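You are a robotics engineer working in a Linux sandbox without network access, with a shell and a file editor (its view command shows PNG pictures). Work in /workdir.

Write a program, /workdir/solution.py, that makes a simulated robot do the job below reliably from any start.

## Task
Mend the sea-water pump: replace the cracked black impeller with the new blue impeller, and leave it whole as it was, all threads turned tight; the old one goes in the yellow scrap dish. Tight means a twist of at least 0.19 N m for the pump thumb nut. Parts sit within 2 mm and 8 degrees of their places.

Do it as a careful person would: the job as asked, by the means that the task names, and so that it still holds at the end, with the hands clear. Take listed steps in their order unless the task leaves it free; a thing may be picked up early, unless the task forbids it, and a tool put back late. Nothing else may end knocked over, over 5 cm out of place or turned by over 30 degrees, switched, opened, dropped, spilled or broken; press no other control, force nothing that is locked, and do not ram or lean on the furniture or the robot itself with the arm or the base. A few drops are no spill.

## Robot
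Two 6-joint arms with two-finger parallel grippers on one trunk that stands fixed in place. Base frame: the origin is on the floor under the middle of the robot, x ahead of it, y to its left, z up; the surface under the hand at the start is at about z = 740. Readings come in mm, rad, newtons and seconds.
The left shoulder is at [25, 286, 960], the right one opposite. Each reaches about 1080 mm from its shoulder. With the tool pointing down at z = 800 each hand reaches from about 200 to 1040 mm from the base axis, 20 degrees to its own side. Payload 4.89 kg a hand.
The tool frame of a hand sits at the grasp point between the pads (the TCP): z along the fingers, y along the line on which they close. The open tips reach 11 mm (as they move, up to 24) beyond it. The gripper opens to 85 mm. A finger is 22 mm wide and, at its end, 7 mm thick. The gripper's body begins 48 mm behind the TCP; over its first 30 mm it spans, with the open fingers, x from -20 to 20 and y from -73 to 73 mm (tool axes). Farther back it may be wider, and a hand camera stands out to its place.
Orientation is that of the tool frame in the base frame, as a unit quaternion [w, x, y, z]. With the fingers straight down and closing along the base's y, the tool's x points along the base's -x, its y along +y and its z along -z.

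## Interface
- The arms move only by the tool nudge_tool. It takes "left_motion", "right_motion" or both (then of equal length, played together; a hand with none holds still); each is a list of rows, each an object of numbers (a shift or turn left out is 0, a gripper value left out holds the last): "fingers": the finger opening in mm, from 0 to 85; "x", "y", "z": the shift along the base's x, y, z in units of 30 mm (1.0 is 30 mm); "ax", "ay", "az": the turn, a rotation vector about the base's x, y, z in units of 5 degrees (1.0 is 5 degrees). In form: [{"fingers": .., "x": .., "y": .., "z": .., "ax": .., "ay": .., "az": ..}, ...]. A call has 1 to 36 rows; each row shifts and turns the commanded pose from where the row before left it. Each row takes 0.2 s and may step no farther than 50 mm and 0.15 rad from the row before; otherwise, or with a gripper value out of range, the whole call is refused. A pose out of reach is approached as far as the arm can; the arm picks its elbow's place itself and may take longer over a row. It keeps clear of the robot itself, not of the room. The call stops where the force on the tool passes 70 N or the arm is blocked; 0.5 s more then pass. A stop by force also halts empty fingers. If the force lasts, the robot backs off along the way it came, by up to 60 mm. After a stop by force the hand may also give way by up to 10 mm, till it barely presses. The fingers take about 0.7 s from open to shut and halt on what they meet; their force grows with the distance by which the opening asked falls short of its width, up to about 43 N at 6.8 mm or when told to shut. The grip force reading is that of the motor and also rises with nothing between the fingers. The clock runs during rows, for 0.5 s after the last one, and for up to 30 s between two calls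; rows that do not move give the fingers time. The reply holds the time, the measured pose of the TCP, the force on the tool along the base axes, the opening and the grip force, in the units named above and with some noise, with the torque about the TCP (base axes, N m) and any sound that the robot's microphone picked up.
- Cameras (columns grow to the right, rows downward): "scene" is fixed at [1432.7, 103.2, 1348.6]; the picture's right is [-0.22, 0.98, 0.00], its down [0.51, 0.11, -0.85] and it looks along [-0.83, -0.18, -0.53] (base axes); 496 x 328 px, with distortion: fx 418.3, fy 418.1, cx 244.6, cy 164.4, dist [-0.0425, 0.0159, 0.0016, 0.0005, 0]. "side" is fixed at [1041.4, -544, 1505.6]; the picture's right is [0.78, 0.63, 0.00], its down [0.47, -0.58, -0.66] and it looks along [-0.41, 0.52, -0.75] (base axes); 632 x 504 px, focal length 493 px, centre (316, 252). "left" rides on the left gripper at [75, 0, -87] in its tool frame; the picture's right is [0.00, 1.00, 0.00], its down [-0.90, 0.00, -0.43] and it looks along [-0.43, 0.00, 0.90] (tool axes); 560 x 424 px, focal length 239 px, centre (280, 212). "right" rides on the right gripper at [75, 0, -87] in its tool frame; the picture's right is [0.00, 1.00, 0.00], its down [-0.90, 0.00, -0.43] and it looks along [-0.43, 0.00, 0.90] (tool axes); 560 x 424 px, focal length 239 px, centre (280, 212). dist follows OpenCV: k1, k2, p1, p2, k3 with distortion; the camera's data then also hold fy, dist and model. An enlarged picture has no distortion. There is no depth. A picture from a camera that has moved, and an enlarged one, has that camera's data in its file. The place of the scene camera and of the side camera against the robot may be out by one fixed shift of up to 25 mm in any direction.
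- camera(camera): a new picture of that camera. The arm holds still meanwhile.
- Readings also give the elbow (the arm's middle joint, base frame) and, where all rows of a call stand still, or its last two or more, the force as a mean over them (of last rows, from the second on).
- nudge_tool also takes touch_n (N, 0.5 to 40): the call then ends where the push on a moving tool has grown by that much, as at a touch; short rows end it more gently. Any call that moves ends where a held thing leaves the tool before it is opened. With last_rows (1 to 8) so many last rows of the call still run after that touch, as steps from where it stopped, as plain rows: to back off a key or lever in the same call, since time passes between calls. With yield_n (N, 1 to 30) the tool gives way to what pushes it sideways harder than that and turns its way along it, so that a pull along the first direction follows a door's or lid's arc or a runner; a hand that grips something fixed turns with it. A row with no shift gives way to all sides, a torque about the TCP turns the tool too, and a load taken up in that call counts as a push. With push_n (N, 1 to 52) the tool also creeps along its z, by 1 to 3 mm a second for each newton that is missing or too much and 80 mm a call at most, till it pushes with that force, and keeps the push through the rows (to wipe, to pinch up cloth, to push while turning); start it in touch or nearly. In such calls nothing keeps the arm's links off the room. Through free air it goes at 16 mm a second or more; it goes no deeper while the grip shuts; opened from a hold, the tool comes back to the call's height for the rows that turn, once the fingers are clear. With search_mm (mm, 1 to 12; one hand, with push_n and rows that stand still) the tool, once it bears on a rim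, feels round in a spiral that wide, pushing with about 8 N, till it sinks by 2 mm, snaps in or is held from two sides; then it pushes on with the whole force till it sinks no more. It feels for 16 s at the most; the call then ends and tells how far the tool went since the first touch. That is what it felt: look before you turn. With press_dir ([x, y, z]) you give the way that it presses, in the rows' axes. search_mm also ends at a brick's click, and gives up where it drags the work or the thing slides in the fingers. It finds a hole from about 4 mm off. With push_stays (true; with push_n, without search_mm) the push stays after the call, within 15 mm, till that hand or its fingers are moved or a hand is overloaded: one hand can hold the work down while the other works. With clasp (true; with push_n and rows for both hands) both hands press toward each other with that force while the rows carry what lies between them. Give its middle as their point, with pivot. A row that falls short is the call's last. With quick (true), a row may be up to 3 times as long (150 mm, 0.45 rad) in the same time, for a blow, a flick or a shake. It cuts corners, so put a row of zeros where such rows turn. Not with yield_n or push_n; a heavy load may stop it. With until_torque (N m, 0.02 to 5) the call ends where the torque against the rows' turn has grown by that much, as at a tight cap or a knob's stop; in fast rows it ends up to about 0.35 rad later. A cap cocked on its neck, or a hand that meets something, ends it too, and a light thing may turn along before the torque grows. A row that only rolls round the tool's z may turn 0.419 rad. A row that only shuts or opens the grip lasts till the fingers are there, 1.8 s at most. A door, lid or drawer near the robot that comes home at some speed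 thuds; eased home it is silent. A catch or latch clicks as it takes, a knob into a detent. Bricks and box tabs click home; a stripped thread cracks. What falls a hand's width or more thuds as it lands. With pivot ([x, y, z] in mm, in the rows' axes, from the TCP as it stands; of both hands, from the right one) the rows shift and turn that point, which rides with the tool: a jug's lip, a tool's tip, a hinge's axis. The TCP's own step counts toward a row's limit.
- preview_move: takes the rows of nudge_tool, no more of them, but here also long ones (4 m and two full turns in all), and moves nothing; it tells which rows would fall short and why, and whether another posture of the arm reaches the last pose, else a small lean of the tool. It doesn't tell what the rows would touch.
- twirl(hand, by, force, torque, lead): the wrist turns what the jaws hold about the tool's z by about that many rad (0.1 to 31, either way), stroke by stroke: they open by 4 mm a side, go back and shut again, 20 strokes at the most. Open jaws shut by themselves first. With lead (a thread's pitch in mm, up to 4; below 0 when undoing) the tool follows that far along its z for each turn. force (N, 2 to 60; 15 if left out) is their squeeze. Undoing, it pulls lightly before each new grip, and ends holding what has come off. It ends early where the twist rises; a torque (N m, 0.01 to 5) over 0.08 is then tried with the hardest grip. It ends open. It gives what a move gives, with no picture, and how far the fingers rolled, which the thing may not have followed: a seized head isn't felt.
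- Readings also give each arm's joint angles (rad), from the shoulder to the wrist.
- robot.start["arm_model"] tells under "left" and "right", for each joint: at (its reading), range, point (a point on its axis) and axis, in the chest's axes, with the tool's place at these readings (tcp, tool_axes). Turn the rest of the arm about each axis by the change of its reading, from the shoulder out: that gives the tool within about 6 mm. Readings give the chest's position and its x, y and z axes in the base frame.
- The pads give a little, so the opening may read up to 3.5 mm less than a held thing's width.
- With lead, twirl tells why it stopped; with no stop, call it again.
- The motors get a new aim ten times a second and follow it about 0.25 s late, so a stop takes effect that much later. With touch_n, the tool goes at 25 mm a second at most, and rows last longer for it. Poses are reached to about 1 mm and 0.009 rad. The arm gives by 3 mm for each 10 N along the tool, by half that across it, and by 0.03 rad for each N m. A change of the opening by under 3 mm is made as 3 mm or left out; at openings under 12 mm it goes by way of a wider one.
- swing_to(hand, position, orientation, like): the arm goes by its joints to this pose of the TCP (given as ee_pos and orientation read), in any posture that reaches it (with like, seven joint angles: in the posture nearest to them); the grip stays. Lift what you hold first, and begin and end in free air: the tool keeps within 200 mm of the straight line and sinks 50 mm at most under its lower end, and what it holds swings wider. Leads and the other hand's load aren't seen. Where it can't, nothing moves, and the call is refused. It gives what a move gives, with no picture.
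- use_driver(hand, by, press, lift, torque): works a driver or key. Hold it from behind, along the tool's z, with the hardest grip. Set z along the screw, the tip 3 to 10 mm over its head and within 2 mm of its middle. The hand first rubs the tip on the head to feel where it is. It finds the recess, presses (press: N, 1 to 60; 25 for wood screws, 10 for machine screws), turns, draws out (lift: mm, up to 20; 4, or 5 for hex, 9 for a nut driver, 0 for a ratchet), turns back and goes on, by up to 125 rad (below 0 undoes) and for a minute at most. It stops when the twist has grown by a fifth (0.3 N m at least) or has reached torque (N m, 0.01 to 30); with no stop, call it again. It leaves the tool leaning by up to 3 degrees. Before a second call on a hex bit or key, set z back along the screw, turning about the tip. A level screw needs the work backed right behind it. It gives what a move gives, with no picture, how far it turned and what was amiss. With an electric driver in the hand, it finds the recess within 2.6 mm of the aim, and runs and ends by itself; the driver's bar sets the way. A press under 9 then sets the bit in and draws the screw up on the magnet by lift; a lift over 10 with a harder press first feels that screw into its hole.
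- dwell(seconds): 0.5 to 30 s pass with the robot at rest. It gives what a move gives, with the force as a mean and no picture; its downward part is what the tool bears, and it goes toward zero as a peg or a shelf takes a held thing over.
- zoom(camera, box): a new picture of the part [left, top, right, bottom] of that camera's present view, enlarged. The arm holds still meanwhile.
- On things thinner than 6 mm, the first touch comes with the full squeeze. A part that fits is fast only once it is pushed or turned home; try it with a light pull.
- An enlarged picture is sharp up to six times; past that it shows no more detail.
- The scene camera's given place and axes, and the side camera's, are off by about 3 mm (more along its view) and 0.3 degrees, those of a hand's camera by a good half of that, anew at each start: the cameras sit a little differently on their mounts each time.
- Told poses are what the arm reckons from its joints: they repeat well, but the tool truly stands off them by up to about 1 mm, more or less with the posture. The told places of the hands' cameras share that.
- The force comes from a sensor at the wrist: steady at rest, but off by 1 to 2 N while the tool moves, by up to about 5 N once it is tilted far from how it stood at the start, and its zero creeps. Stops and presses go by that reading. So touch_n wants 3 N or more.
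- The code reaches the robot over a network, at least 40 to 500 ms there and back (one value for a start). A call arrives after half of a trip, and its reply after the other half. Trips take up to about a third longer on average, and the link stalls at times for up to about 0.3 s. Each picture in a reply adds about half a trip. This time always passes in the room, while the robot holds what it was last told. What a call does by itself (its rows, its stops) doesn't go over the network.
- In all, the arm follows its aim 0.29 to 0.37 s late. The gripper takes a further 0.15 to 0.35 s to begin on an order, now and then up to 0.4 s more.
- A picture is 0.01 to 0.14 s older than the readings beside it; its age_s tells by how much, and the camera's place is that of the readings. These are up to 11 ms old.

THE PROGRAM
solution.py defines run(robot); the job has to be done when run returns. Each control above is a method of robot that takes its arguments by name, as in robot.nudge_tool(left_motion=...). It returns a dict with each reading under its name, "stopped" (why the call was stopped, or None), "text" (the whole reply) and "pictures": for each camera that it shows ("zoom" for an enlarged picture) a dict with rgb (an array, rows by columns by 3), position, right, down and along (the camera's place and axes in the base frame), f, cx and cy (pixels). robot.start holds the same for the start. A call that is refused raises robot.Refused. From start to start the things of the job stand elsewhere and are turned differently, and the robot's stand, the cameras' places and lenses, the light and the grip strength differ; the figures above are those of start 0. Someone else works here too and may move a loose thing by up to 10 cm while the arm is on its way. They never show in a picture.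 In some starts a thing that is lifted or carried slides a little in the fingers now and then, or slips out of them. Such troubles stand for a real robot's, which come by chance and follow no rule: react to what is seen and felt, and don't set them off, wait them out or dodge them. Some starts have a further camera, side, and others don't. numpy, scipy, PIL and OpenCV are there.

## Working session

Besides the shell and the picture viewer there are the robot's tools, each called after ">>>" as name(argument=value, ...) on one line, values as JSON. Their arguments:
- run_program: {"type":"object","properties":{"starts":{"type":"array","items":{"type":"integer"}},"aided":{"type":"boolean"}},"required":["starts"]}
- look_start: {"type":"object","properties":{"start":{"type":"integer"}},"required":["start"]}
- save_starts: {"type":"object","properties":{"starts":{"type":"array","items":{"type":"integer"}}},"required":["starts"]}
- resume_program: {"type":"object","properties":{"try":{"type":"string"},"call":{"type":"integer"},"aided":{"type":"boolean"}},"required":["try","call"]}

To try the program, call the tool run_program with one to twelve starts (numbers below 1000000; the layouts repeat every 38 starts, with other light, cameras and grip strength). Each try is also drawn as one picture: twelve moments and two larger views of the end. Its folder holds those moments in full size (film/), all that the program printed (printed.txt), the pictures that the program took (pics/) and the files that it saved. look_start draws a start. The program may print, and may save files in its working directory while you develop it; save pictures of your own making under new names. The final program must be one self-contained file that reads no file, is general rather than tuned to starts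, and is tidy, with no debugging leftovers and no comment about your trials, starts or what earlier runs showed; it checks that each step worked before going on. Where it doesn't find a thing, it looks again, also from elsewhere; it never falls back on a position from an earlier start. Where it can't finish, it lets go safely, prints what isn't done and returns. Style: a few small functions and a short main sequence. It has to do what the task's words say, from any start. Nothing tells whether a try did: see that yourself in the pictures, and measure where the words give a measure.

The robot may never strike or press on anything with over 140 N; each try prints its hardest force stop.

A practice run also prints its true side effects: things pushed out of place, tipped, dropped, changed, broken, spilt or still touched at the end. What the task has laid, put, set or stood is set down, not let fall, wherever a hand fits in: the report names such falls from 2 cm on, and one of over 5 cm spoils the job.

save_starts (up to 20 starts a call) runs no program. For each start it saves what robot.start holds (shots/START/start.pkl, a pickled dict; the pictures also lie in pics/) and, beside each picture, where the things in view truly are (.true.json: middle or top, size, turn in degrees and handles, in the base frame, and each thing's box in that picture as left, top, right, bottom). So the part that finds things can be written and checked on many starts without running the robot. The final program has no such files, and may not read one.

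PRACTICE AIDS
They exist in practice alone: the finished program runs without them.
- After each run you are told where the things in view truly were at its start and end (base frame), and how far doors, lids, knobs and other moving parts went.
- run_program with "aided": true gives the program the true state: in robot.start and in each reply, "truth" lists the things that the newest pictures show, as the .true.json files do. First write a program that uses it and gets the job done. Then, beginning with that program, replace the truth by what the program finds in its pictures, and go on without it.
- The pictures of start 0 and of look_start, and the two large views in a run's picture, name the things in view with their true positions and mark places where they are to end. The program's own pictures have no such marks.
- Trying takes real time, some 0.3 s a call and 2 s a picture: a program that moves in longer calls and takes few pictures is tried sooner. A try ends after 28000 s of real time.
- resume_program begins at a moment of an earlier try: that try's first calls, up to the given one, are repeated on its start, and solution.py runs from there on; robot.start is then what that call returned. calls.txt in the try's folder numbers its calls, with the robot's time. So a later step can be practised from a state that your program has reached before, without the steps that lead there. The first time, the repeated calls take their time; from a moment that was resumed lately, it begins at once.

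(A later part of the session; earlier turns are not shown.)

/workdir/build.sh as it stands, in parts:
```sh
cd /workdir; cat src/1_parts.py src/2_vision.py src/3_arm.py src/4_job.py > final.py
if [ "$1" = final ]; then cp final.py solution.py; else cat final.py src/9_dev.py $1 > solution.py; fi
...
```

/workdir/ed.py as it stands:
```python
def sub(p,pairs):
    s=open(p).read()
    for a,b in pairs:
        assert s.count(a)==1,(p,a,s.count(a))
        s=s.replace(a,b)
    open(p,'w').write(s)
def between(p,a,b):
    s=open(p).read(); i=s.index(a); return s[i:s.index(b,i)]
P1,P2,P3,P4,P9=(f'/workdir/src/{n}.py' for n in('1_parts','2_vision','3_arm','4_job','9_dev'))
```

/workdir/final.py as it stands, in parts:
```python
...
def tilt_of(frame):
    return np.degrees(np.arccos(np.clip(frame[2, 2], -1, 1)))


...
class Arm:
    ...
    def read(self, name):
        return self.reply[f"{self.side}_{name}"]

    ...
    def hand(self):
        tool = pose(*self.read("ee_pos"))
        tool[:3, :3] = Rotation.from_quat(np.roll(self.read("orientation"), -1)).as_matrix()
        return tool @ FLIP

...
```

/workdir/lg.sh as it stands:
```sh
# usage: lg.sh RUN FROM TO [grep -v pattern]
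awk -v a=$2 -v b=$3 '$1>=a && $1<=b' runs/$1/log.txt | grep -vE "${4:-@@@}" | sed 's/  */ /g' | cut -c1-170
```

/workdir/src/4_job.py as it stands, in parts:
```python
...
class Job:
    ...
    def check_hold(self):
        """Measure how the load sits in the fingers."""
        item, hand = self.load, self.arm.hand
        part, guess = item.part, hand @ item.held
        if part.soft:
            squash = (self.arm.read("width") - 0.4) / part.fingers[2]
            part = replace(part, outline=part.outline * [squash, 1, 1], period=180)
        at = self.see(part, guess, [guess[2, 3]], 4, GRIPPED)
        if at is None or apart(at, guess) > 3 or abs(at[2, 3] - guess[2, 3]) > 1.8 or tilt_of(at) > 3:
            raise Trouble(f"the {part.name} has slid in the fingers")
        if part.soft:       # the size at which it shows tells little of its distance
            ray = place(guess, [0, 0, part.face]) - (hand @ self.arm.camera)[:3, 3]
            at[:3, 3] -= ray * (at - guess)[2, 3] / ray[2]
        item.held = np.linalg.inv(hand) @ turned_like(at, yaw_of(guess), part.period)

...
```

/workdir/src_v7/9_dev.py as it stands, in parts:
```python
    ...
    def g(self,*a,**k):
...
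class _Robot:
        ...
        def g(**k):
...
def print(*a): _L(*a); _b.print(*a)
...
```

>>> run_program(starts=[300,301,302,303,304,305,306,307,308,309,310,311])

```text
start 300: the program ran to its end; ended at 1103 s after 471 calls; force stops 0; side effects: none; picture: runs/048_start300/film.png
truly, at the start (base frame, mm): new blue impeller middle [633.0, 183.0, 760.0], turned -131.0 degrees; pump chamber middle [845.0, 46.0, 808.0], turned 180.0 degrees; pump cover middle [845.0, 46.0, 830.0], turned 180.0 degrees; pump thumb nut middle [845.0, 16.0, 833.0], turned 180.0 degrees; pump thumb nut middle [879.0, 74.0, 833.0], turned 180.0 degrees; pump thumb nut middle [811.0, 74.0, 833.0], turned 180.0 degrees; yellow scrap dish inside top [545.0, 60.0, 753.0], turned 180.0 degrees; yellow scrap dish middle [545.0, 60.0, 761.0], turned 180.0 degrees; pump leaflet middle [839.0, -223.0, 873.0], turned -176.0 degrees; pump pedestal middle [845.0, 55.0, 793.0], turned 180.0 degrees
truly, at the end (base frame, mm): new blue impeller middle [844.0, 55.0, 806.0], turned 180.0 degrees; pump chamber middle [844.0, 46.0, 808.0], turned 180.0 degrees; pump cover middle [844.0, 46.0, 830.0], turned 180.0 degrees; pump thumb nut middle [843.0, 16.0, 833.0], turned 69.0 degrees; pump thumb nut middle [877.0, 74.0, 833.0], turned 57.0 degrees; pump thumb nut middle [810.0, 74.0, 833.0], turned 21.0 degrees; cracked black impeller middle [546.0, 61.0, 764.0], turned 180.0 degrees; yellow scrap dish inside top [544.0, 60.0, 753.0], turned 180.0 degrees; yellow scrap dish middle [544.0, 60.0, 761.0], turned 180.0 degrees
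Trouble: a part slipped out of the fingers.
Trouble: the chamber has slid in the fingers.
The pump is mended.

start 301: the program ran to its end; ended at 881 s after 419 calls; force stops 0; side effects: none; picture: runs/048_start301/film.png
truly, at the start (base frame, mm): new blue impeller middle [664.0, 4.0, 760.0], turned 86.0 degrees; pump chamber middle [795.0, -154.0, 808.0], turned 180.0 degrees; pump cover middle [795.0, -154.0, 830.0], turned 180.0 degrees; pump thumb nut middle [795.0, -184.0, 833.0], turned 180.0 degrees; pump thumb nut middle [829.0, -126.0, 833.0], turned 180.0 degrees; pump thumb nut middle [761.0, -126.0, 833.0], turned 180.0 degrees; yellow scrap dish inside top [495.0, -140.0, 753.0], turned 180.0 degrees; yellow scrap dish middle [495.0, -140.0, 761.0], turned 180.0 degrees; pump leaflet middle [796.0, -411.0, 873.0], turned 178.0 degrees; pump pedestal middle [795.0, -145.0, 793.0], turned 180.0 degrees
truly, at the end (base frame, mm): new blue impeller middle [794.0, -145.0, 806.0], turned 120.0 degrees; pump chamber middle [794.0, -154.0, 808.0], turned 180.0 degrees; pump cover middle [794.0, -155.0, 830.0], turned -180.0 degrees; pump thumb nut middle [794.0, -185.0, 833.0], turned 79.0 degrees; pump thumb nut middle [828.0, -126.0, 833.0], turned 54.0 degrees; pump thumb nut middle [760.0, -126.0, 833.0], turned 69.0 degrees; cracked black impeller middle [494.0, -141.0, 764.0], turned 180.0 degrees; yellow scrap dish inside top [494.0, -140.0, 753.0], turned 180.0 degrees; yellow scrap dish middle [494.0, -140.0, 761.0], turned 180.0 degrees
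The pump is mended.

start 302: the program ran to its end; ended at 814 s after 428 calls; force stops 0; side effects: none; picture: runs/048_start302/film.png
truly, at the start (base frame, mm): new blue impeller middle [647.0, 128.0, 760.0], turned 25.0 degrees; pump chamber middle [795.0, 46.0, 808.0], turned 180.0 degrees; pump cover middle [795.0, 46.0, 830.0], turned -180.0 degrees; pump thumb nut middle [795.0, 16.0, 833.0], turned -180.0 degrees; pump thumb nut middle [829.0, 74.0, 833.0], turned -180.0 degrees; pump thumb nut middle [761.0, 74.0, 833.0], turned -180.0 degrees; yellow scrap dish inside top [495.0, 60.0, 753.0], turned -180.0 degrees; yellow scrap dish middle [495.0, 60.0, 761.0], turned -180.0 degrees; pump leaflet middle [815.0, -211.0, 873.0], turned -179.0 degrees; pump pedestal middle [795.0, 55.0, 793.0], turned -180.0 degrees; pump kit board middle [795.0, 80.0, 744.0], turned -180.0 degrees
truly, at the end (base frame, mm): new blue impeller middle [796.0, 54.0, 806.0], turned 1.0 degrees; pump chamber middle [796.0, 46.0, 808.0], turned -180.0 degrees; pump cover middle [796.0, 45.0, 830.0], turned -180.0 degrees; pump thumb nut middle [795.0, 15.0, 833.0], turned 84.0 degrees; pump thumb nut middle [829.0, 74.0, 833.0], turned 67.0 degrees; pump thumb nut middle [762.0, 74.0, 833.0], turned 80.0 degrees; cracked black impeller middle [495.0, 61.0, 764.0], turned -180.0 degrees; yellow scrap dish inside top [495.0, 60.0, 753.0], turned 180.0 degrees; yellow scrap dish middle [495.0, 60.0, 761.0], turned 180.0 degrees
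The pump is mended.

start 303: the program ran to its end; ended at 885 s after 434 calls; force stops 0; side effects: none; picture: runs/048_start303/film.png
truly, at the start (base frame, mm): new blue impeller middle [640.0, 46.0, 760.0], turned 179.0 degrees; pump chamber middle [845.0, -104.0, 808.0], turned 180.0 degrees; pump cover middle [845.0, -104.0, 830.0], turned 180.0 degrees; pump thumb nut middle [845.0, -134.0, 833.0], turned 180.0 degrees; pump thumb nut middle [879.0, -76.0, 833.0], turned 180.0 degrees; pump thumb nut middle [811.0, -76.0, 833.0], turned 180.0 degrees; yellow scrap dish inside top [545.0, -90.0, 753.0], turned 180.0 degrees; pump leaflet middle [859.0, -359.0, 873.0], turned 177.0 degrees; yellow scrap dish middle [545.0, -90.0, 761.0], turned 180.0 degrees; pump kit board middle [845.0, -70.0, 744.0], turned 180.0 degrees
truly, at the end (base frame, mm): new blue impeller middle [846.0, -95.0, 806.0], turned -119.0 degrees; pump chamber middle [846.0, -104.0, 808.0], turned 180.0 degrees; pump cover middle [846.0, -104.0, 830.0], turned 180.0 degrees; pump thumb nut middle [846.0, -134.0, 833.0], turned 81.0 degrees; pump thumb nut middle [880.0, -76.0, 833.0], turned 63.0 degrees; pump thumb nut middle [812.0, -76.0, 833.0], turned 65.0 degrees; cracked black impeller middle [546.0, -92.0, 764.0], turned -120.0 degrees; yellow scrap dish inside top [546.0, -90.0, 753.0], turned 180.0 degrees; yellow scrap dish middle [546.0, -90.0, 761.0], turned 180.0 degrees
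The pump is mended.

start 304: the program ran to its end; ended at 829 s after 423 calls; force stops 0; side effects: none; picture: runs/048_start304/film.png
truly, at the start (base frame, mm): new blue impeller middle [637.0, 30.0, 760.0], turned 3.0 degrees; pump chamber middle [795.0, -104.0, 808.0], turned 180.0 degrees; pump cover middle [795.0, -104.0, 830.0], turned 180.0 degrees; pump thumb nut middle [795.0, -134.0, 833.0], turned 180.0 degrees; pump thumb nut middle [829.0, -76.0, 833.0], turned 180.0 degrees; pump thumb nut middle [761.0, -76.0, 833.0], turned 180.0 degrees; yellow scrap dish inside top [495.0, -90.0, 753.0], turned 180.0 degrees; pump leaflet middle [833.0, -377.0, 873.0], turned 179.0 degrees; pump pedestal middle [795.0, -95.0, 793.0], turned 180.0 degrees; yellow scrap dish middle [495.0, -90.0, 761.0], turned 180.0 degrees; pump kit board middle [795.0, -70.0, 744.0], turned 180.0 degrees
truly, at the end (base frame, mm): new blue impeller middle [796.0, -95.0, 806.0], turned 60.0 degrees; pump chamber middle [796.0, -104.0, 808.0], turned 180.0 degrees; pump cover middle [796.0, -104.0, 830.0], turned 180.0 degrees; pump thumb nut middle [796.0, -134.0, 833.0], turned 82.0 degrees; pump thumb nut middle [829.0, -75.0, 833.0], turned 63.0 degrees; pump thumb nut middle [762.0, -75.0, 833.0], turned 63.0 degrees; cracked black impeller middle [496.0, -90.0, 764.0], turned 180.0 degrees; yellow scrap dish inside top [495.0, -90.0, 753.0], turned 180.0 degrees; yellow scrap dish middle [495.0, -90.0, 761.0], turned 180.0 degrees
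The pump is mended.

start 305: the program ran to its end; ended at 971 s after 494 calls; force stops 0; side effects: none; picture: runs/048_start305/film.png
truly, at the start (base frame, mm): new blue impeller middle [608.0, 174.0, 760.0], turned -136.0 degrees; pump chamber middle [795.0, 46.0, 808.0], turned 180.0 degrees; pump cover middle [795.0, 46.0, 830.0], turned 180.0 degrees; pump thumb nut middle [795.0, 16.0, 833.0], turned 180.0 degrees; pump thumb nut middle [829.0, 74.0, 833.0], turned 180.0 degrees; pump thumb nut middle [761.0, 74.0, 833.0], turned 180.0 degrees; yellow scrap dish inside top [495.0, 60.0, 753.0], turned 180.0 degrees; pump leaflet middle [760.0, -224.0, 873.0], turned -175.0 degrees; yellow scrap dish middle [495.0, 60.0, 761.0], turned 180.0 degrees; pump pedestal middle [795.0, 55.0, 793.0], turned 180.0 degrees
truly, at the end (base frame, mm): new blue impeller middle [794.0, 55.0, 806.0], turned -120.0 degrees; pump chamber middle [794.0, 46.0, 808.0], turned 180.0 degrees; pump cover middle [794.0, 45.0, 830.0], turned 180.0 degrees; pump thumb nut middle [794.0, 16.0, 833.0], turned 85.0 degrees; pump thumb nut middle [828.0, 74.0, 833.0], turned 39.0 degrees; pump thumb nut middle [760.0, 75.0, 833.0], turned 69.0 degrees; cracked black impeller middle [494.0, 60.0, 764.0], turned -180.0 degrees; yellow scrap dish inside top [495.0, 60.0, 753.0], turned 180.0 degrees; yellow scrap dish middle [495.0, 60.0, 761.0], turned 180.0 degrees
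truly, parts that move: blue mailer left front ear turns from 90 (shut) to 0 (open) degrees: -0 at the start, -0 to -0 on the way, -0 at the end; blue mailer front wall turns from 90 (shut) to 0 (open) degrees: 0 at the start, 0 to 0 on the way, 0 at the end
Trouble: the new impeller has slid in the fingers.
Trouble: the new impeller has slid in the fingers.
The pump is mended.

start 306: the program ran to its end; ended at 937 s after 460 calls; force stops 0; side effects: none; picture: runs/048_start306/film.png
truly, at the start (base frame, mm): new blue impeller middle [697.0, 56.0, 760.0], turned -175.0 degrees; pump chamber middle [845.0, -104.0, 808.0], turned 180.0 degrees; pump cover middle [845.0, -104.0, 830.0], turned 180.0 degrees; pump thumb nut middle [845.0, -134.0, 833.0], turned 180.0 degrees; pump thumb nut middle [879.0, -76.0, 833.0], turned 180.0 degrees; pump thumb nut middle [811.0, -76.0, 833.0], turned 180.0 degrees; yellow scrap dish inside top [545.0, -90.0, 753.0], turned 180.0 degrees; pump leaflet middle [780.0, -374.0, 873.0], turned 178.0 degrees; yellow scrap dish middle [545.0, -90.0, 761.0], turned 180.0 degrees
truly, at the end (base frame, mm): new blue impeller middle [847.0, -94.0, 806.0], turned 0.0 degrees; pump chamber middle [847.0, -104.0, 808.0], turned -180.0 degrees; pump cover middle [847.0, -103.0, 830.0], turned -180.0 degrees; pump thumb nut middle [847.0, -134.0, 833.0], turned 81.0 degrees; pump thumb nut middle [880.0, -75.0, 833.0], turned 77.0 degrees; pump thumb nut middle [813.0, -75.0, 833.0], turned 66.0 degrees; cracked black impeller middle [547.0, -90.0, 764.0], turned 180.0 degrees; yellow scrap dish inside top [546.0, -90.0, 753.0], turned 180.0 degrees; yellow scrap dish middle [546.0, -90.0, 761.0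], turned 180.0 degrees
Trouble: the new impeller does not go on.
The pump is mended.

start 307: the program ran to its end; ended at 1002 s after 492 calls; force stops 0; side effects: none; picture: runs/048_start307/film.png
truly, at the start (base frame, mm): new blue impeller middle [642.0, 16.0, 760.0], turned 49.0 degrees; pump chamber middle [795.0, -54.0, 808.0], turned 180.0 degrees; pump cover middle [795.0, -54.0, 830.0], turned 180.0 degrees; pump thumb nut middle [795.0, -84.0, 833.0], turned 180.0 degrees; pump thumb nut middle [829.0, -26.0, 833.0], turned 180.0 degrees; pump thumb nut middle [761.0, -26.0, 833.0], turned 180.0 degrees; yellow scrap dish inside top [495.0, -40.0, 753.0], turned 180.0 degrees; pump leaflet middle [762.0, -314.0, 873.0], turned -178.0 degrees; yellow scrap dish middle [495.0, -40.0, 761.0], turned 180.0 degrees; pump pedestal middle [795.0, -45.0, 793.0], turned 180.0 degrees
truly, at the end (base frame, mm): new blue impeller middle [795.0, -44.0, 806.0], turned 60.0 degrees; pump chamber middle [795.0, -53.0, 808.0], turned -180.0 degrees; pump cover middle [796.0, -53.0, 830.0], turned 180.0 degrees; pump thumb nut middle [795.0, -83.0, 833.0], turned 68.0 degrees; pump thumb nut middle [829.0, -24.0, 833.0], turned 43.0 degrees; pump thumb nut middle [762.0, -24.0, 833.0], turned 69.0 degrees; cracked black impeller middle [496.0, -39.0, 764.0], turned -180.0 degrees; yellow scrap dish inside top [495.0, -39.0, 753.0], turned 180.0 degrees; yellow scrap dish middle [495.0, -39.0, 761.0], turned 180.0 degrees
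Trouble: a part slipped out of the fingers.
Trouble: a part slipped out of the fingers.
Trouble: the cover is not upright in the fingers.
Trouble: the cover has moved.
The pump is mended.

start 308: the program ran to its end; ended at 959 s after 465 calls; force stops 0; side effects: none; picture: runs/048_start308/film.png
truly, at the start (base frame, mm): new blue impeller middle [648.0, 172.0, 760.0], turned 134.0 degrees; pump chamber middle [795.0, 46.0, 808.0], turned 180.0 degrees; pump cover middle [795.0, 46.0, 830.0], turned 180.0 degrees; pump thumb nut middle [795.0, 16.0, 833.0], turned 180.0 degrees; pump thumb nut middle [829.0, 74.0, 833.0], turned 180.0 degrees; pump thumb nut middle [761.0, 74.0, 833.0], turned 180.0 degrees; yellow scrap dish inside top [495.0, 60.0, 753.0], turned 180.0 degrees; pump leaflet middle [753.0, -221.0, 873.0], turned -180.0 degrees; yellow scrap dish middle [495.0, 60.0, 761.0], turned 180.0 degrees; pump pedestal middle [795.0, 55.0, 793.0], turned 180.0 degrees
truly, at the end (base frame, mm): new blue impeller middle [795.0, 54.0, 806.0], turned 120.0 degrees; pump chamber middle [795.0, 45.0, 808.0], turned 180.0 degrees; pump cover middle [794.0, 44.0, 830.0], turned 180.0 degrees; pump thumb nut middle [794.0, 15.0, 833.0], turned 81.0 degrees; pump thumb nut middle [828.0, 73.0, 833.0], turned 66.0 degrees; pump thumb nut middle [761.0, 74.0, 833.0], turned 63.0 degrees; cracked black impeller middle [493.0, 62.0, 764.0], turned -180.0 degrees; yellow scrap dish inside top [495.0, 59.0, 753.0], turned 180.0 degrees; yellow scrap dish middle [495.0, 59.0, 761.0], turned 180.0 degrees
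Trouble: a part slipped out of the fingers.
Trouble: the cover is not upright in the fingers.
Trouble: a part slipped out of the fingers.
The pump is mended.

start 309: the program ran to its end; ended at 946 s after 459 calls; force stops 0; side effects: none; picture: runs/048_start309/film.png
truly, at the start (base frame, mm): new blue impeller middle [701.0, 66.0, 760.0], turned -169.0 degrees; pump chamber middle [845.0, -4.0, 808.0], turned 180.0 degrees; pump cover middle [845.0, -4.0, 830.0], turned 180.0 degrees; pump thumb nut middle [845.0, -34.0, 833.0], turned 180.0 degrees; pump thumb nut middle [879.0, 24.0, 833.0], turned 180.0 degrees; pump thumb nut middle [811.0, 24.0, 833.0], turned 180.0 degrees; yellow scrap dish inside top [545.0, 10.0, 753.0], turned 180.0 degrees; pump leaflet middle [871.0, -274.0, 873.0], turned -177.0 degrees; yellow scrap dish middle [545.0, 10.0, 761.0], turned 180.0 degrees
truly, at the end (base frame, mm): new blue impeller middle [844.0, 5.0, 806.0], turned -179.0 degrees; pump chamber middle [844.0, -5.0, 808.0], turned -179.0 degrees; pump cover middle [844.0, -5.0, 830.0], turned -180.0 degrees; pump thumb nut middle [844.0, -34.0, 833.0], turned 87.0 degrees; pump thumb nut middle [877.0, 25.0, 833.0], turned 44.0 degrees; pump thumb nut middle [810.0, 24.0, 833.0], turned 72.0 degrees; cracked black impeller middle [545.0, 11.0, 764.0], turned 179.0 degrees; yellow scrap dish inside top [545.0, 9.0, 753.0], turned 180.0 degrees; yellow scrap dish middle [545.0, 9.0, 761.0], turned 180.0 degrees
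The pump is mended.

start 310: the program ran to its end; ended at 959 s after 473 calls; force stops 0; side effects: none; picture: runs/048_start310/film.png
truly, at the start (base frame, mm): new blue impeller middle [657.0, 74.0, 760.0], turned 127.0 degrees; pump chamber middle [795.0, -4.0, 808.0], turned 180.0 degrees; pump cover middle [795.0, -4.0, 830.0], turned 180.0 degrees; pump thumb nut middle [795.0, -34.0, 833.0], turned 180.0 degrees; pump thumb nut middle [829.0, 24.0, 833.0], turned 180.0 degrees; pump thumb nut middle [761.0, 24.0, 833.0], turned 180.0 degrees; yellow scrap dish inside top [495.0, 10.0, 753.0], turned 180.0 degrees; pump leaflet middle [760.0, -277.0, 873.0], turned 175.0 degrees; yellow scrap dish middle [495.0, 10.0, 761.0], turned 180.0 degrees; pump pedestal middle [795.0, 5.0, 793.0], turned 180.0 degrees
truly, at the end (base frame, mm): new blue impeller middle [794.0, 5.0, 806.0], turned 120.0 degrees; pump chamber middle [793.0, -5.0, 808.0], turned 180.0 degrees; pump cover middle [793.0, -5.0, 830.0], turned 180.0 degrees; pump thumb nut middle [794.0, -34.0, 833.0], turned 83.0 degrees; pump thumb nut middle [827.0, 24.0, 833.0], turned 46.0 degrees; pump thumb nut middle [760.0, 24.0, 833.0], turned 83.0 degrees; cracked black impeller middle [493.0, 9.0, 764.0], turned 180.0 degrees; yellow scrap dish inside top [494.0, 10.0, 753.0], turned 180.0 degrees; yellow scrap dish middle [494.0, 10.0, 761.0], turned 180.0 degrees
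Trouble: the new impeller has slid in the fingers.
Trouble: a part slipped out of the fingers.
The pump is mended.

start 311: the program ran to its end; ended at 875 s after 438 calls; force stops 0; side effects: none; picture: runs/048_start311/film.png
truly, at the start (base frame, mm): new blue impeller middle [627.0, -48.0, 760.0], turned -76.0 degrees; pump chamber middle [795.0, -154.0, 808.0], turned 180.0 degrees; pump cover middle [795.0, -154.0, 830.0], turned -180.0 degrees; pump thumb nut middle [795.0, -184.0, 833.0], turned -180.0 degrees; pump thumb nut middle [829.0, -126.0, 833.0], turned -180.0 degrees; pump thumb nut middle [761.0, -126.0, 833.0], turned -180.0 degrees; yellow scrap dish inside top [495.0, -140.0, 753.0], turned -180.0 degrees; yellow scrap dish middle [495.0, -140.0, 761.0], turned -180.0 degrees; pump leaflet middle [821.0, -417.0, 873.0], turned -176.0 degrees
truly, at the end (base frame, mm): new blue impeller middle [795.0, -146.0, 806.0], turned -60.0 degrees; pump chamber middle [795.0, -155.0, 808.0], turned -180.0 degrees; pump cover middle [795.0, -155.0, 830.0], turned 180.0 degrees; pump thumb nut middle [795.0, -185.0, 833.0], turned 79.0 degrees; pump thumb nut middle [829.0, -127.0, 833.0], turned 60.0 degrees; pump thumb nut middle [761.0, -127.0, 833.0], turned 62.0 degrees; cracked black impeller middle [496.0, -141.0, 764.0], turned 180.0 degrees; yellow scrap dish inside top [495.0, -141.0, 753.0], turned 180.0 degrees; yellow scrap dish middle [495.0, -141.0, 761.0], turned 180.0 degrees
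The pump is mended.
```

```bash
cd /workdir; show(){ n=$(grep "$2" runs/$1/log.txt | head -1 | awk '{print $1}'); echo "=== $1"; sh lg.sh $1 $((n-$3)) $((n+$4)) "$5" | cut -c1-150; }; show 048_start306 "does not go on" 13 3 'find_pump|find pump|match pump|best_hold'; show 048_start307 "not upright" 22 32 'find_pump|find pump|match pump|best_hold|\. r|free_spot|lift_off'; show 048_start308 "not upright" 16 22 'find_pump|find pump|match pump|best_hold|\. l|free_spot|lift_off'; grep -B2 "has slid" runs/048_start305/log.txt runs/048_start310/log.txt runs/048_start300/log.txt | grep -E "match|slid" | sed 's/  */ /g' | cut -c1-130
```

```text
=== 048_start306
 184 412.7 . r 17 {'touch_n': 6} [699.0, 55.2, 806.9] y35.2 F[-0.3, 0.4, 0.9] T0.0 w52.0 g0.0 e[-0.5,-0.1,-0.1] s5 
 185 412.7 match new impeller r 4 (<699.5 55.0 749.0 y5.2> 0.84) 0.2s
 186 415.4 . r 7 {'touch_n': 6} [699.5, 55.4, 776.7] y35.3 F[-0.1, 0.0, 0.9] T-0.01 w52.0 g0.0 e[0.0,0.1,-0.3] s4 
 187 416.9 . r 1 [39] [699.3, 55.1, 777.7] y35.3 F[-0.1, -0.8, 2.9] T0.0 w37.2 g2.4 e[-0.2,-0.2,0.7] s0 
 187 416.9 < grasp None 
 188 418.7 . r 5 [699.0, 55.1, 890.0] y35.3 F[-0.4, 0.0, -0.2] T-0.01 w38.8 g1.3 e[-0.5,-0.2,-0.0] s23 
 188 418.7 < pick_up None held <0.0 0.0 -28.7 y-90.1 t0.5>
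 188 418.7 > install
 189 421.2 . r 8 [867.0, -96.6, 889.7] y0.0 F[-0.6, 1.1, 0.9] T-0.02 w38.8 g1.5 e[-0.6,-0.9,-0.3] s28 
 190 421.2 < find <847.5 -95.7 749.0 y-0.3> 
 191 423.5 . r 4 [846.9, -95.8, 889.6] y29.5 F[0.1, -0.3, 0.3] T-0.01 w38.8 g1.7 e[-0.5,-0.1,-0.4] s5 
 192 424.8 . r 2 [847.1, -95.7, 857.2] y29.5 F[-0.4, 0.7, 0.6] T-0.01 w38.8 g0.8 e[-0.3,0.0,-0.5] s16 
 192 424.8 > check_hold
 193 424.8 match new impeller r 4 (<846.6 -96.8 827.1 y119.4 t0.6> 0.78) 0.4s
 193 424.8 < check_hold None held <-2.3 -0.6 -28.7 y-90.1 t1.0>
 194 426.5 . r 1 [848.6, -94.6, 852.6] y30.0 F[-0.5, 0.0, 0.9] T-0.01 w38.8 g1.1 e[-0.5,-0.6,-0.1] s6 
 195 427.6 . r 1 [848.8, -94.6, 848.5] y30.0 F[-0.5, 0.0, 0.7] T0.0 w38.8 g1.3 e[-0.3,-0.6,-0.2] s4 
 195 427.6 > lower <847.5 -95.7 795.0 y-60.3> 0 4
 196 429.2 . r 13 {'touch_n': 4} [849.0, -94.9, 844.6] y30.0 F[-0.3, 0.4, 0.6] T0.0 w43.5 g21.6 STOP the force on the tool changed by as much 
 196 429.2 < lower 20.92 
 196 429.2 > lower <847.5 -95.7 795.0 y-60.3> 0 15
 197 431.3 . r 11 {'touch_n': 15} [848.6, -94.9, 838.2] y29.7 F[-3.7, -1.8, 2.6] T-0.08 w44.0 g24.6 STOP the force on the tool changed by as much 
 197 431.3 < lower 14.52 
 197 431.3 Trouble: the new impeller does not go on.
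 198 433.4 . r 6 {'touch_n': 30} [848.8, -94.0, 862.9] y29.7 F[-0.5, 0.1, 0.1] T-0.02 w44.0 g24.3 e[0.2,0.9,-0.3] s4 
 199 434.6 . r 2 [848.9, -93.9, 890.3] y29.7 F[-0.1, 0.2, -0.1] T-0.01 w44.0 g24.4 e[0.3,1.0,0.3] s13 
 199 434.6 > lay_aside
 199 434.6 > free_spot new impeller
 200 436.4 . r 5 [677.4, -65.8, 1029.8] y0.2 F[0.3, -0.1, 0.3] T-0.02 w44.0 g23.9 e[-0.1,-0.1,-0.2] s45 
=== 048_start307
 130 328.6 < grasp None 
 132 331.3 < pick_up None held <-0.2 0.0 -33.3 y0.1 t0.3>
 132 331.3 > lay_aside
 132 331.3 > set_down <525.3 85.1 749.0 y-0.0>
 133 333.0 Trouble: a part slipped out of the fingers.
 134 334.4 > take_off cover
 136 336.7 > pick_up cover
 136 336.7 > find cover <671.9 15.1 749.0 y-0.0> <795.5 -44.0 821.0 y-0.0>
 138 338.6 loose cover (749.00) [671.88 15.1 ] (None 0.00) 3.1s
 140 343.7 loose cover (821.00 837.00) [795.45 -43.99] (<783.8 -44.3 837.0 y26.6> 0.20) 6.6s
 144 354.9 loose cover (749.00 761.00) [694.7 -79.73] (<693.8 -78.1 758.6 y91.4 t19.8> 0.65) 6.1s
 144 354.9 < find <693.8 -78.1 758.6 y-30.0 t19.8> 
 144 354.9 > grasp cover <693.8 -78.1 758.6 y-30.0 t19.8>
 148 371.0 < grasp None 
 149 372.6 Trouble: the cover is not upright in the fingers.
 149 372.6 > lay_aside
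 149 372.6 > stand_up <612.5 -56.0 749.0 y-0.0>
 155 385.6 < stand_up None 
 155 385.6 > take_off cover
 157 388.4 > pick_up cover
 157 388.4 > find cover <612.5 -55.9 749.0 y96.6> <795.5 -44.0 821.0 y-0.0>
 159 390.4 loose cover (749.00) [612.54 -55.93] (<614.2 -56.5 749.0 y96.2> 0.69) 0.4s
 159 390.4 < find <614.2 -56.5 749.0 y96.2> 
 159 390.4 > grasp cover <614.2 -56.5 749.0 y96.2>
 162 396.8 match cover r 4 (<614.2 -56.5 749.0 y96.2> 0.69) 0.4s
 164 401.5 < grasp None 
 165 403.4 < pick_up None held <-0.7 0.0 -33.4 y90.1 t0.3>
 165 403.4 > lay_aside
 165 403.4 > set_down <654.5 -128.0 749.0 y-0.0>
 168 409.4 > lower <654.5 -128.0 749.0 y-0.0> 10 4
 169 411.8 < lower 1.40 
 171 415.2 < set_down None 
 171 415.2 > find cover <654.5 -128.0 749.0 y-0.0>
 173 417.0 loose cover (749.00) [ 654.45 -127.99] (<655.6 -126.8 749.0 y2.7> 0.71) 0.4s
 173 417.0 < find <655.6 -126.8 749.0 y2.7> 
 173 417.0 < take_off None 
 173 417.0 > attempt take_off chamber
 173 417.0 > take_off chamber
 175 419.6 > pick_up chamber
 177 421.9 < find <795.5 -43.8 749.0 y-0.0> 
 178 421.9 match chamber r 6 (<795.5 -43.9 795.3 y0.0> 0.66) 0.6s
 178 421.9 > grasp chamber <795.5 -43.8 795.3 y-0.0>
=== 048_start308
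 123 317.3 < pick_up None held <1.2 0.0 -33.2 y-0.3 t0.2>
 123 317.3 > lay_aside
 123 317.3 > set_down <524.3 182.9 749.0 y-0.0>
 124 318.7 Trouble: a part slipped out of the fingers.
 125 320.0 > take_off cover
 127 321.6 > pick_up cover
 127 321.6 > find cover <712.7 93.6 749.0 y-0.1> <794.1 53.9 821.0 y-0.1>
 129 323.5 loose cover (761.00) [712.67 93.57] (None 0.00) 3.0s
 131 328.1 loose cover (821.00 837.00) [794.13 53.93] (<782.5 69.9 830.2 y10.9 t19.2> 0.77) 6.0s
 133 335.5 loose cover (821.00 837.00) [782.5 69.87] (<782.7 70.0 830.2 y10.8 t19.2> 0.76) 6.2s
 133 335.5 < find <782.7 70.0 830.2 y10.8 t19.2> 
 133 335.5 > grasp cover <782.7 70.0 830.2 y10.8 t19.2>
 137 348.4 < grasp None 
 139 351.1 Trouble: the cover is not upright in the fingers.
 139 351.1 > lay_aside
 139 351.1 > stand_up <524.1 182.9 749.0 y-0.1>
 145 365.7 < stand_up None 
 145 365.7 > take_off cover
 147 368.3 > pick_up cover
 147 368.3 > find cover <525.1 183.0 749.0 y-87.5> <794.1 53.9 821.0 y-0.1>
 149 370.4 loose cover (749.00) [525.05 183.04] (<522.7 180.8 749.0 y32.5> 0.72) 0.3s
 149 370.4 < find <522.7 180.8 749.0 y-87.5> 
 149 370.4 > grasp cover <522.7 180.8 749.0 y-87.5>
 152 376.6 match cover r 4 (<522.8 181.2 749.0 y32.5> 0.65) 0.4s
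 154 380.7 < grasp None 
 155 382.5 < pick_up None held <-0.1 -0.0 -33.5 y-90.1 t0.5>
 155 382.5 > lay_aside
 155 382.5 > set_down <902.1 182.9 749.0 y-0.1>
 158 390.2 > lower <902.1 182.9 749.0 y-0.1> 10 4
 159 392.6 < lower 0.40 
 161 396.0 < set_down None 
 161 396.0 > find cover <902.1 182.9 749.0 y-0.1>
runs/048_start305/log.txt- 190 418.4 match new impeller r 4 (<791.6 54.7 826.7 y59.8 t0.9> 0.81) 0.3s
runs/048_start305/log.txt: 190 418.4 Trouble: the new impeller has slid in the fingers.
runs/048_start305/log.txt- 212 453.5 match new impeller r 4 (<792.3 54.2 825.6 y60.3 t1.2> 0.82) 0.4s
runs/048_start305/log.txt: 212 453.5 Trouble: the new impeller has slid in the fingers.
runs/048_start310/log.txt- 191 426.7 match new impeller r 4 (<793.1 3.4 823.7 y59.6 t0.5> 0.75) 0.4s
runs/048_start310/log.txt: 191 426.7 Trouble: the new impeller has slid in the fingers.
runs/048_start300/log.txt- 227 544.1 match chamber r 4 (<844.4 55.5 844.7 y1.0 t0.8> 0.83) 0.3s
runs/048_start300/log.txt: 227 544.1 Trouble: the chamber has slid in the fingers.
```

```bash
cd /workdir && cat > k7.py <<'E'
import re,glob,numpy as np
rows={}
for r in sorted(glob.glob('runs/03[68]_*')+glob.glob('runs/04[2568]_*')):
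    try: L=open(r+'/log.txt').read().split('\n')
    except: continue
    held=None
    for i,l in enumerate(L):
        m=re.search(r'< pick_up None held <([-\d.]+) ([-\d.]+) ([-\d.]+)',l)
        if m: held=np.array(m.groups(),float)
        m=re.search(r'\. [lr] \d+ .*?\[([-\d.]+), ([-\d.]+), ([-\d.]+)\] y([-\d.]+) .* w([\d.]+) g([\d.]+)',l)
        if m: hand=np.array(m.groups(),float)
        if '> check_hold' in l:
            m=re.search(r'match (.*) r 4 \(<([-\d.]+) ([-\d.]+) ([-\d.]+) y([-\d.]+)(?: t([\d.]+))?> ([\d.]+)',L[i+1]+L[i+2])
            if not m: print(r,L[i+1]); continue
            at=np.array(m.group(2,3,4),float); a=np.radians(hand[3]); R=np.array([[np.cos(a),np.sin(a),0],[-np.sin(a),np.cos(a),0],[0,0,1]])
            d=R@(at-hand[:3])-held
            nxt=' '.join(L[i+1:i+16]); res='SLID' if 'slid' in ' '.join(L[i+1:i+5]) else 'NOGO' if 'not go on' in nxt else ''
            lows=re.findall(r'< lower ([-\d.]+)',nxt)
            rows.setdefault(m.group(1),[]).append((r[5:],d.round(1),m.group(6),m.group(7),hand[4],hand[5],lows,res))
for k,v in rows.items():
    D=np.array([x[1] for x in v if x[-1]!='SLID']); print(k,len(v),'mean',D.mean(0).round(2),'sd',D.std(0).round(2))
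    for x in v:
        if k=='new impeller' or x[-1]: print('  ',*x)
E
python3 k7.py
```

```text
runs/038_start34  368  859.9        TRUE pump thumb nut (844, 16, 833, 91, 0)
new impeller 61 mean [-0.92 -0.02  0.77] sd [0.62 0.5  0.5 ]
   036_start20 [-1.7 -0.4  1.3] 1.4 0.77 39.1 0.9 ['17.70', '6.50'] 
   038_start17 [0.5 0.5 0.3] 0.1 0.74 39.7 2.2 ['17.00', '2.40'] 
   038_start22 [-1.   0.6  0.9] 0.2 0.72 39.6 0.9 ['17.40', '1.10'] 
   038_start24 [-0.7 -0.6  0.7] 0.4 0.76 39.5 1.4 ['18.10', '0.80'] 
   038_start25 [-1.3  0.5  1.6] 1.0 0.78 39.1 0.7 ['15.60', '2.10'] 
   038_start30 [-0.3 -0.3  0.3] 0.3 0.68 39.7 2.3 ['17.90', '0.10'] 
   038_start31 [-0.8 -0.4  0.2] 0.1 0.80 39.7 0.9 ['17.70', '0.30'] 
   038_start32 [-0.   0.5  1.2] 0.4 0.72 39.6 1.7 ['17.10', '-0.20'] 
   038_start33 [-0.4 -0.2  0.6] 0.3 0.78 39.7 1.5 ['16.90', '0.30'] 
   038_start34 [-1.6  0.4  1.8] 0.8 0.70 39.5 1.5 ['16.70', '1.00'] 
   038_start35 [-1.6 -0.5  1.1] 0.7 0.73 39.2 1.0 ['17.29', '0.29'] 
   038_start36 [-1.1  0.1  0.6] 0.5 0.78 39.6 1.8 ['17.60', '0.20'] 
   038_start37 [-1.3  1.   1.2] 0.7 0.64 39.2 1.2 ['16.60', '1.60'] 
   042_start140 [-0.4 -0.3  0.8] 0.3 0.69 40.0 1.5 ['17.40', '2.60'] 
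   042_start141 [-0.9  1.1  0.1] 0.5 0.66 39.6 1.2 ['16.90', '0.60'] 
   042_start142 [-1.7  0.3  1.2] 0.8 0.75 39.2 1.2 ['17.30', '2.20'] 
   042_start143 [-1.   0.6  0.9] 0.5 0.78 39.3 1.6 ['16.60', '1.50'] 
   042_start145 [-1.7  0.   1.2] 0.8 0.75 39.2 1.3 ['17.50', '5.30'] 
   042_start146 [-1.2 -0.5  0.8] 0.5 0.74 39.3 1.6 ['16.90', '0.20'] 
   042_start147 [-1.1 -0.3  1.2] 0.5 0.80 39.6 1.2 ['16.71', '0.51'] 
   042_start148 [-1.5  0.1  0.7] 0.8 0.82 39.2 1.2 ['16.90', '0.50'] 
   042_start149 [-0.7  0.4  1.1] 0.4 0.77 39.2 1.0 ['17.00', '0.70'] 
   042_start150 [-1.4 -0.4  1.1] 0.2 0.83 39.2 1.0 ['17.70', '-0.10'] 
   042_start151 [-0.2  0.1  0.3] 0.1 0.74 39.7 1.9 ['17.80', '0.40'] 
   045_start201 [-1.2  0.7  0.2] 0.6 0.76 39.6 1.1 ['0.50'] 
   045_start204 [-0.2  0.7  0.4] 0.1 0.76 39.6 1.3 ['17.60', '0.50'] 
   045_start212 [-0.5  0.3  1. ] 0.1 0.64 39.6 1.2 ['16.10', '2.00'] 
   045_start213 [-1.4  0.   1.1] 1.2 0.73 39.2 1.0 ['15.50', '2.50'] 
   045_start214 [-0.9 -0.5  0.8] 0.6 0.74 39.3 0.8 ['18.00', '0.20'] 
   045_start215 [-1.1 -0.8 -0. ] 0.4 0.81 39.7 1.3 ['17.70', '1.00'] 
   045_start216 [-0.1 -0.2  0.2] 0.3 0.78 39.6 2.0 ['17.60', '-0.30'] 
   045_start217 [-2.8 -0.5  1.2] 0.5 0.75 39.3 1.2 ['17.61', '-0.39'] 
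   045_start218 [-1.1 -0.6  0.8] 0.9 0.78 39.1 1.0 ['17.40', '4.00'] 
   045_start219 [-1.2 -0.4  0.5] 0.5 0.76 39.3 1.3 ['17.40', '0.70'] 
   045_start220 [-0.6  0.3 -3.8] 0.8 0.75 39.7 2.5 [] SLID
   045_start220 [-0.9  0.4  0.4] 0.2 0.75 37.6 2.6 ['18.00', '5.50'] 
   045_start221 [-0.8  0.1  0.6] 0.6 0.75 39.6 1.4 ['17.80', '0.50'] 
   046_start222 [-0.7  0.5  0.3] 0.2 0.75 39.6 1.3 ['17.71', '0.61'] 
   046_start223 [-0.9 -0.5  1.3] 0.9 0.82 39.2 1.1 ['16.90', '0.20'] 
   046_start224 [-1.2 -0.2  0.9] 0.8 0.84 39.1 1.0 ['0.40'] 
   046_start225 [-0.2  0.7  0.4] 0.1 0.70 39.7 1.4 ['17.10', '0.00'] 
   046_start226 [-1.5 -0.4  1.2] 0.4 0.77 39.5 0.5 ['17.40', '0.10'] 
   046_start240 [-0.7 -0.   1.4] 0.5 0.74 39.6 1.8 ['17.50', '0.70'] 
   046_start247 [-0.5  0.2  0.9] 0.8 0.76 39.3 0.9 ['14.30', '2.10'] 
   046_start255 [0.2 0.7 0.9] 0.4 0.76 39.5 1.3 ['16.19', '0.99'] 
   048_start300 [-0.4 -0.1  0.3] 0.5 0.84 39.8 1.6 ['16.50', '1.80'] 
   048_start301 [-1.8 -0.1  0.6] 0.1 0.68 39.6 1.2 ['16.91', '0.21'] 
   048_start302 [-1.9  0.5  1. ] 0.7 0.76 39.0 0.8 ['17.69', '6.39'] 
   048_start303 [-1.1 -0.7  1.4] 0.6 0.72 39.4 1.6 ['16.00', '1.30'] 
   048_start304 [0.2 0.3 0.8] 0.2 0.75 39.6 1.4 ['16.00', '1.30'] 
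   048_start305 [-1.2 -0.1 -2. ] 0.9 0.81 39.5 1.1 [] SLID
   048_start305 [-1.6 -0.2 -3.5] 1.2 0.82 37.2 2.5 ['4.60'] SLID
   048_start305 [-1.2 -0.3  1.1] 0.7 0.79 39.5 0.8 ['17.00', '0.60'] 
   048_start306 [-1.  -0.7 -1.4] 0.6 0.78 38.8 0.8 ['20.92', '14.52'] NOGO
   048_start306 [-0.1 -0.4  1.2] 0.5 0.75 39.5 1.6 ['17.60', '8.60'] 
   048_start307 [-1.1  0.5  1.1] 0.7 0.67 39.1 1.3 ['16.70', '-0.60'] 
   048_start308 [-0.2 -0.9  0.4] 0.5 0.77 39.6 1.6 ['16.30', '1.20'] 
   048_start309 [-1.8 -0.4  0.8] 0.6 0.81 39.2 1.6 ['18.20', '1.00'] 
   048_start310 [-0.7 -0.6 -4.9] 0.5 0.75 39.7 0.7 [] SLID
   048_start310 [-0.2 -0.5  0.8] 0.6 0.75 39.7 1.2 ['16.80', '0.90'] 
   048_start311 [-0.8 -0.8  0.1] 0.8 0.75 39.2 1.4 ['13.70', '0.50'] 
chamber 64 mean [-0.11 -0.19  0.22] sd [0.3  0.49 0.32]
   038_start24 [-0.  -0.7 -5.4] 0.4 0.68 75.1 41.0 [] SLID
   038_start32 [-0.3  0.4  0.7] 0.3 0.76 75.6 45.0 ['5.67'] NOGO
   038_start32 [-4.4  0.5 -2. ] 2.1 0.25 75.2 44.9 [] SLID
   038_start34 [-0.3 -0.1 -4.6] 0.4 0.76 75.2 40.8 [] SLID
   038_start35 [-4.1 -2.2 -1.2] 1.1 0.35 75.3 48.7 [] SLID
   045_start216 [-0.8 -0.2 -4.9] 0.6 0.78 75.5 44.4 ['5.32'] SLID
   046_start222 [-0.5  0.1 -4.9] 0.4 0.80 75.6 37.9 ['5.26'] SLID
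   046_start247 [-3.9 -1.3 -1.8] 1.6 0.37 75.7 42.8 ['6.30'] SLID
   048_start300 [-0.5 -0.3 -4.1] 0.8 0.83 75.3 41.1 ['6.94'] SLID
cover 57 mean [-0.07 -0.05  0.09] sd [0.33 0.52 0.38]
   042_start141 [-0.3  0.5 -2.6] 0.3 0.59 20.9 35.6 ['2.50'] SLID
   046_start247 [ 0.   0.6 -2.7] 0.5 0.59 20.7 42.1 ['2.60'] SLID
thumb nut 165 mean [ 0.04 -0.03  0.05] sd [0.4  0.51 0.32]
   038_start30 [-1.3 -0.9 -2. ] 0.3 0.75 24.3 40.6 [] SLID
```

```bash
cd /workdir && python3 - <<'E'
from ed import *
sub('src/4_job.py',[('''abs(at[2, 3] - guess[2, 3]) > 1.8 or tilt_of(at) > 3:''','''not -1.3 < (at - guess)[2, 3] < 2.8 or tilt_of(at) > 3:''')])
E
awk 'length>120' src/[1-4]*.py; sh build.sh
```

```text
1029 final.py
```

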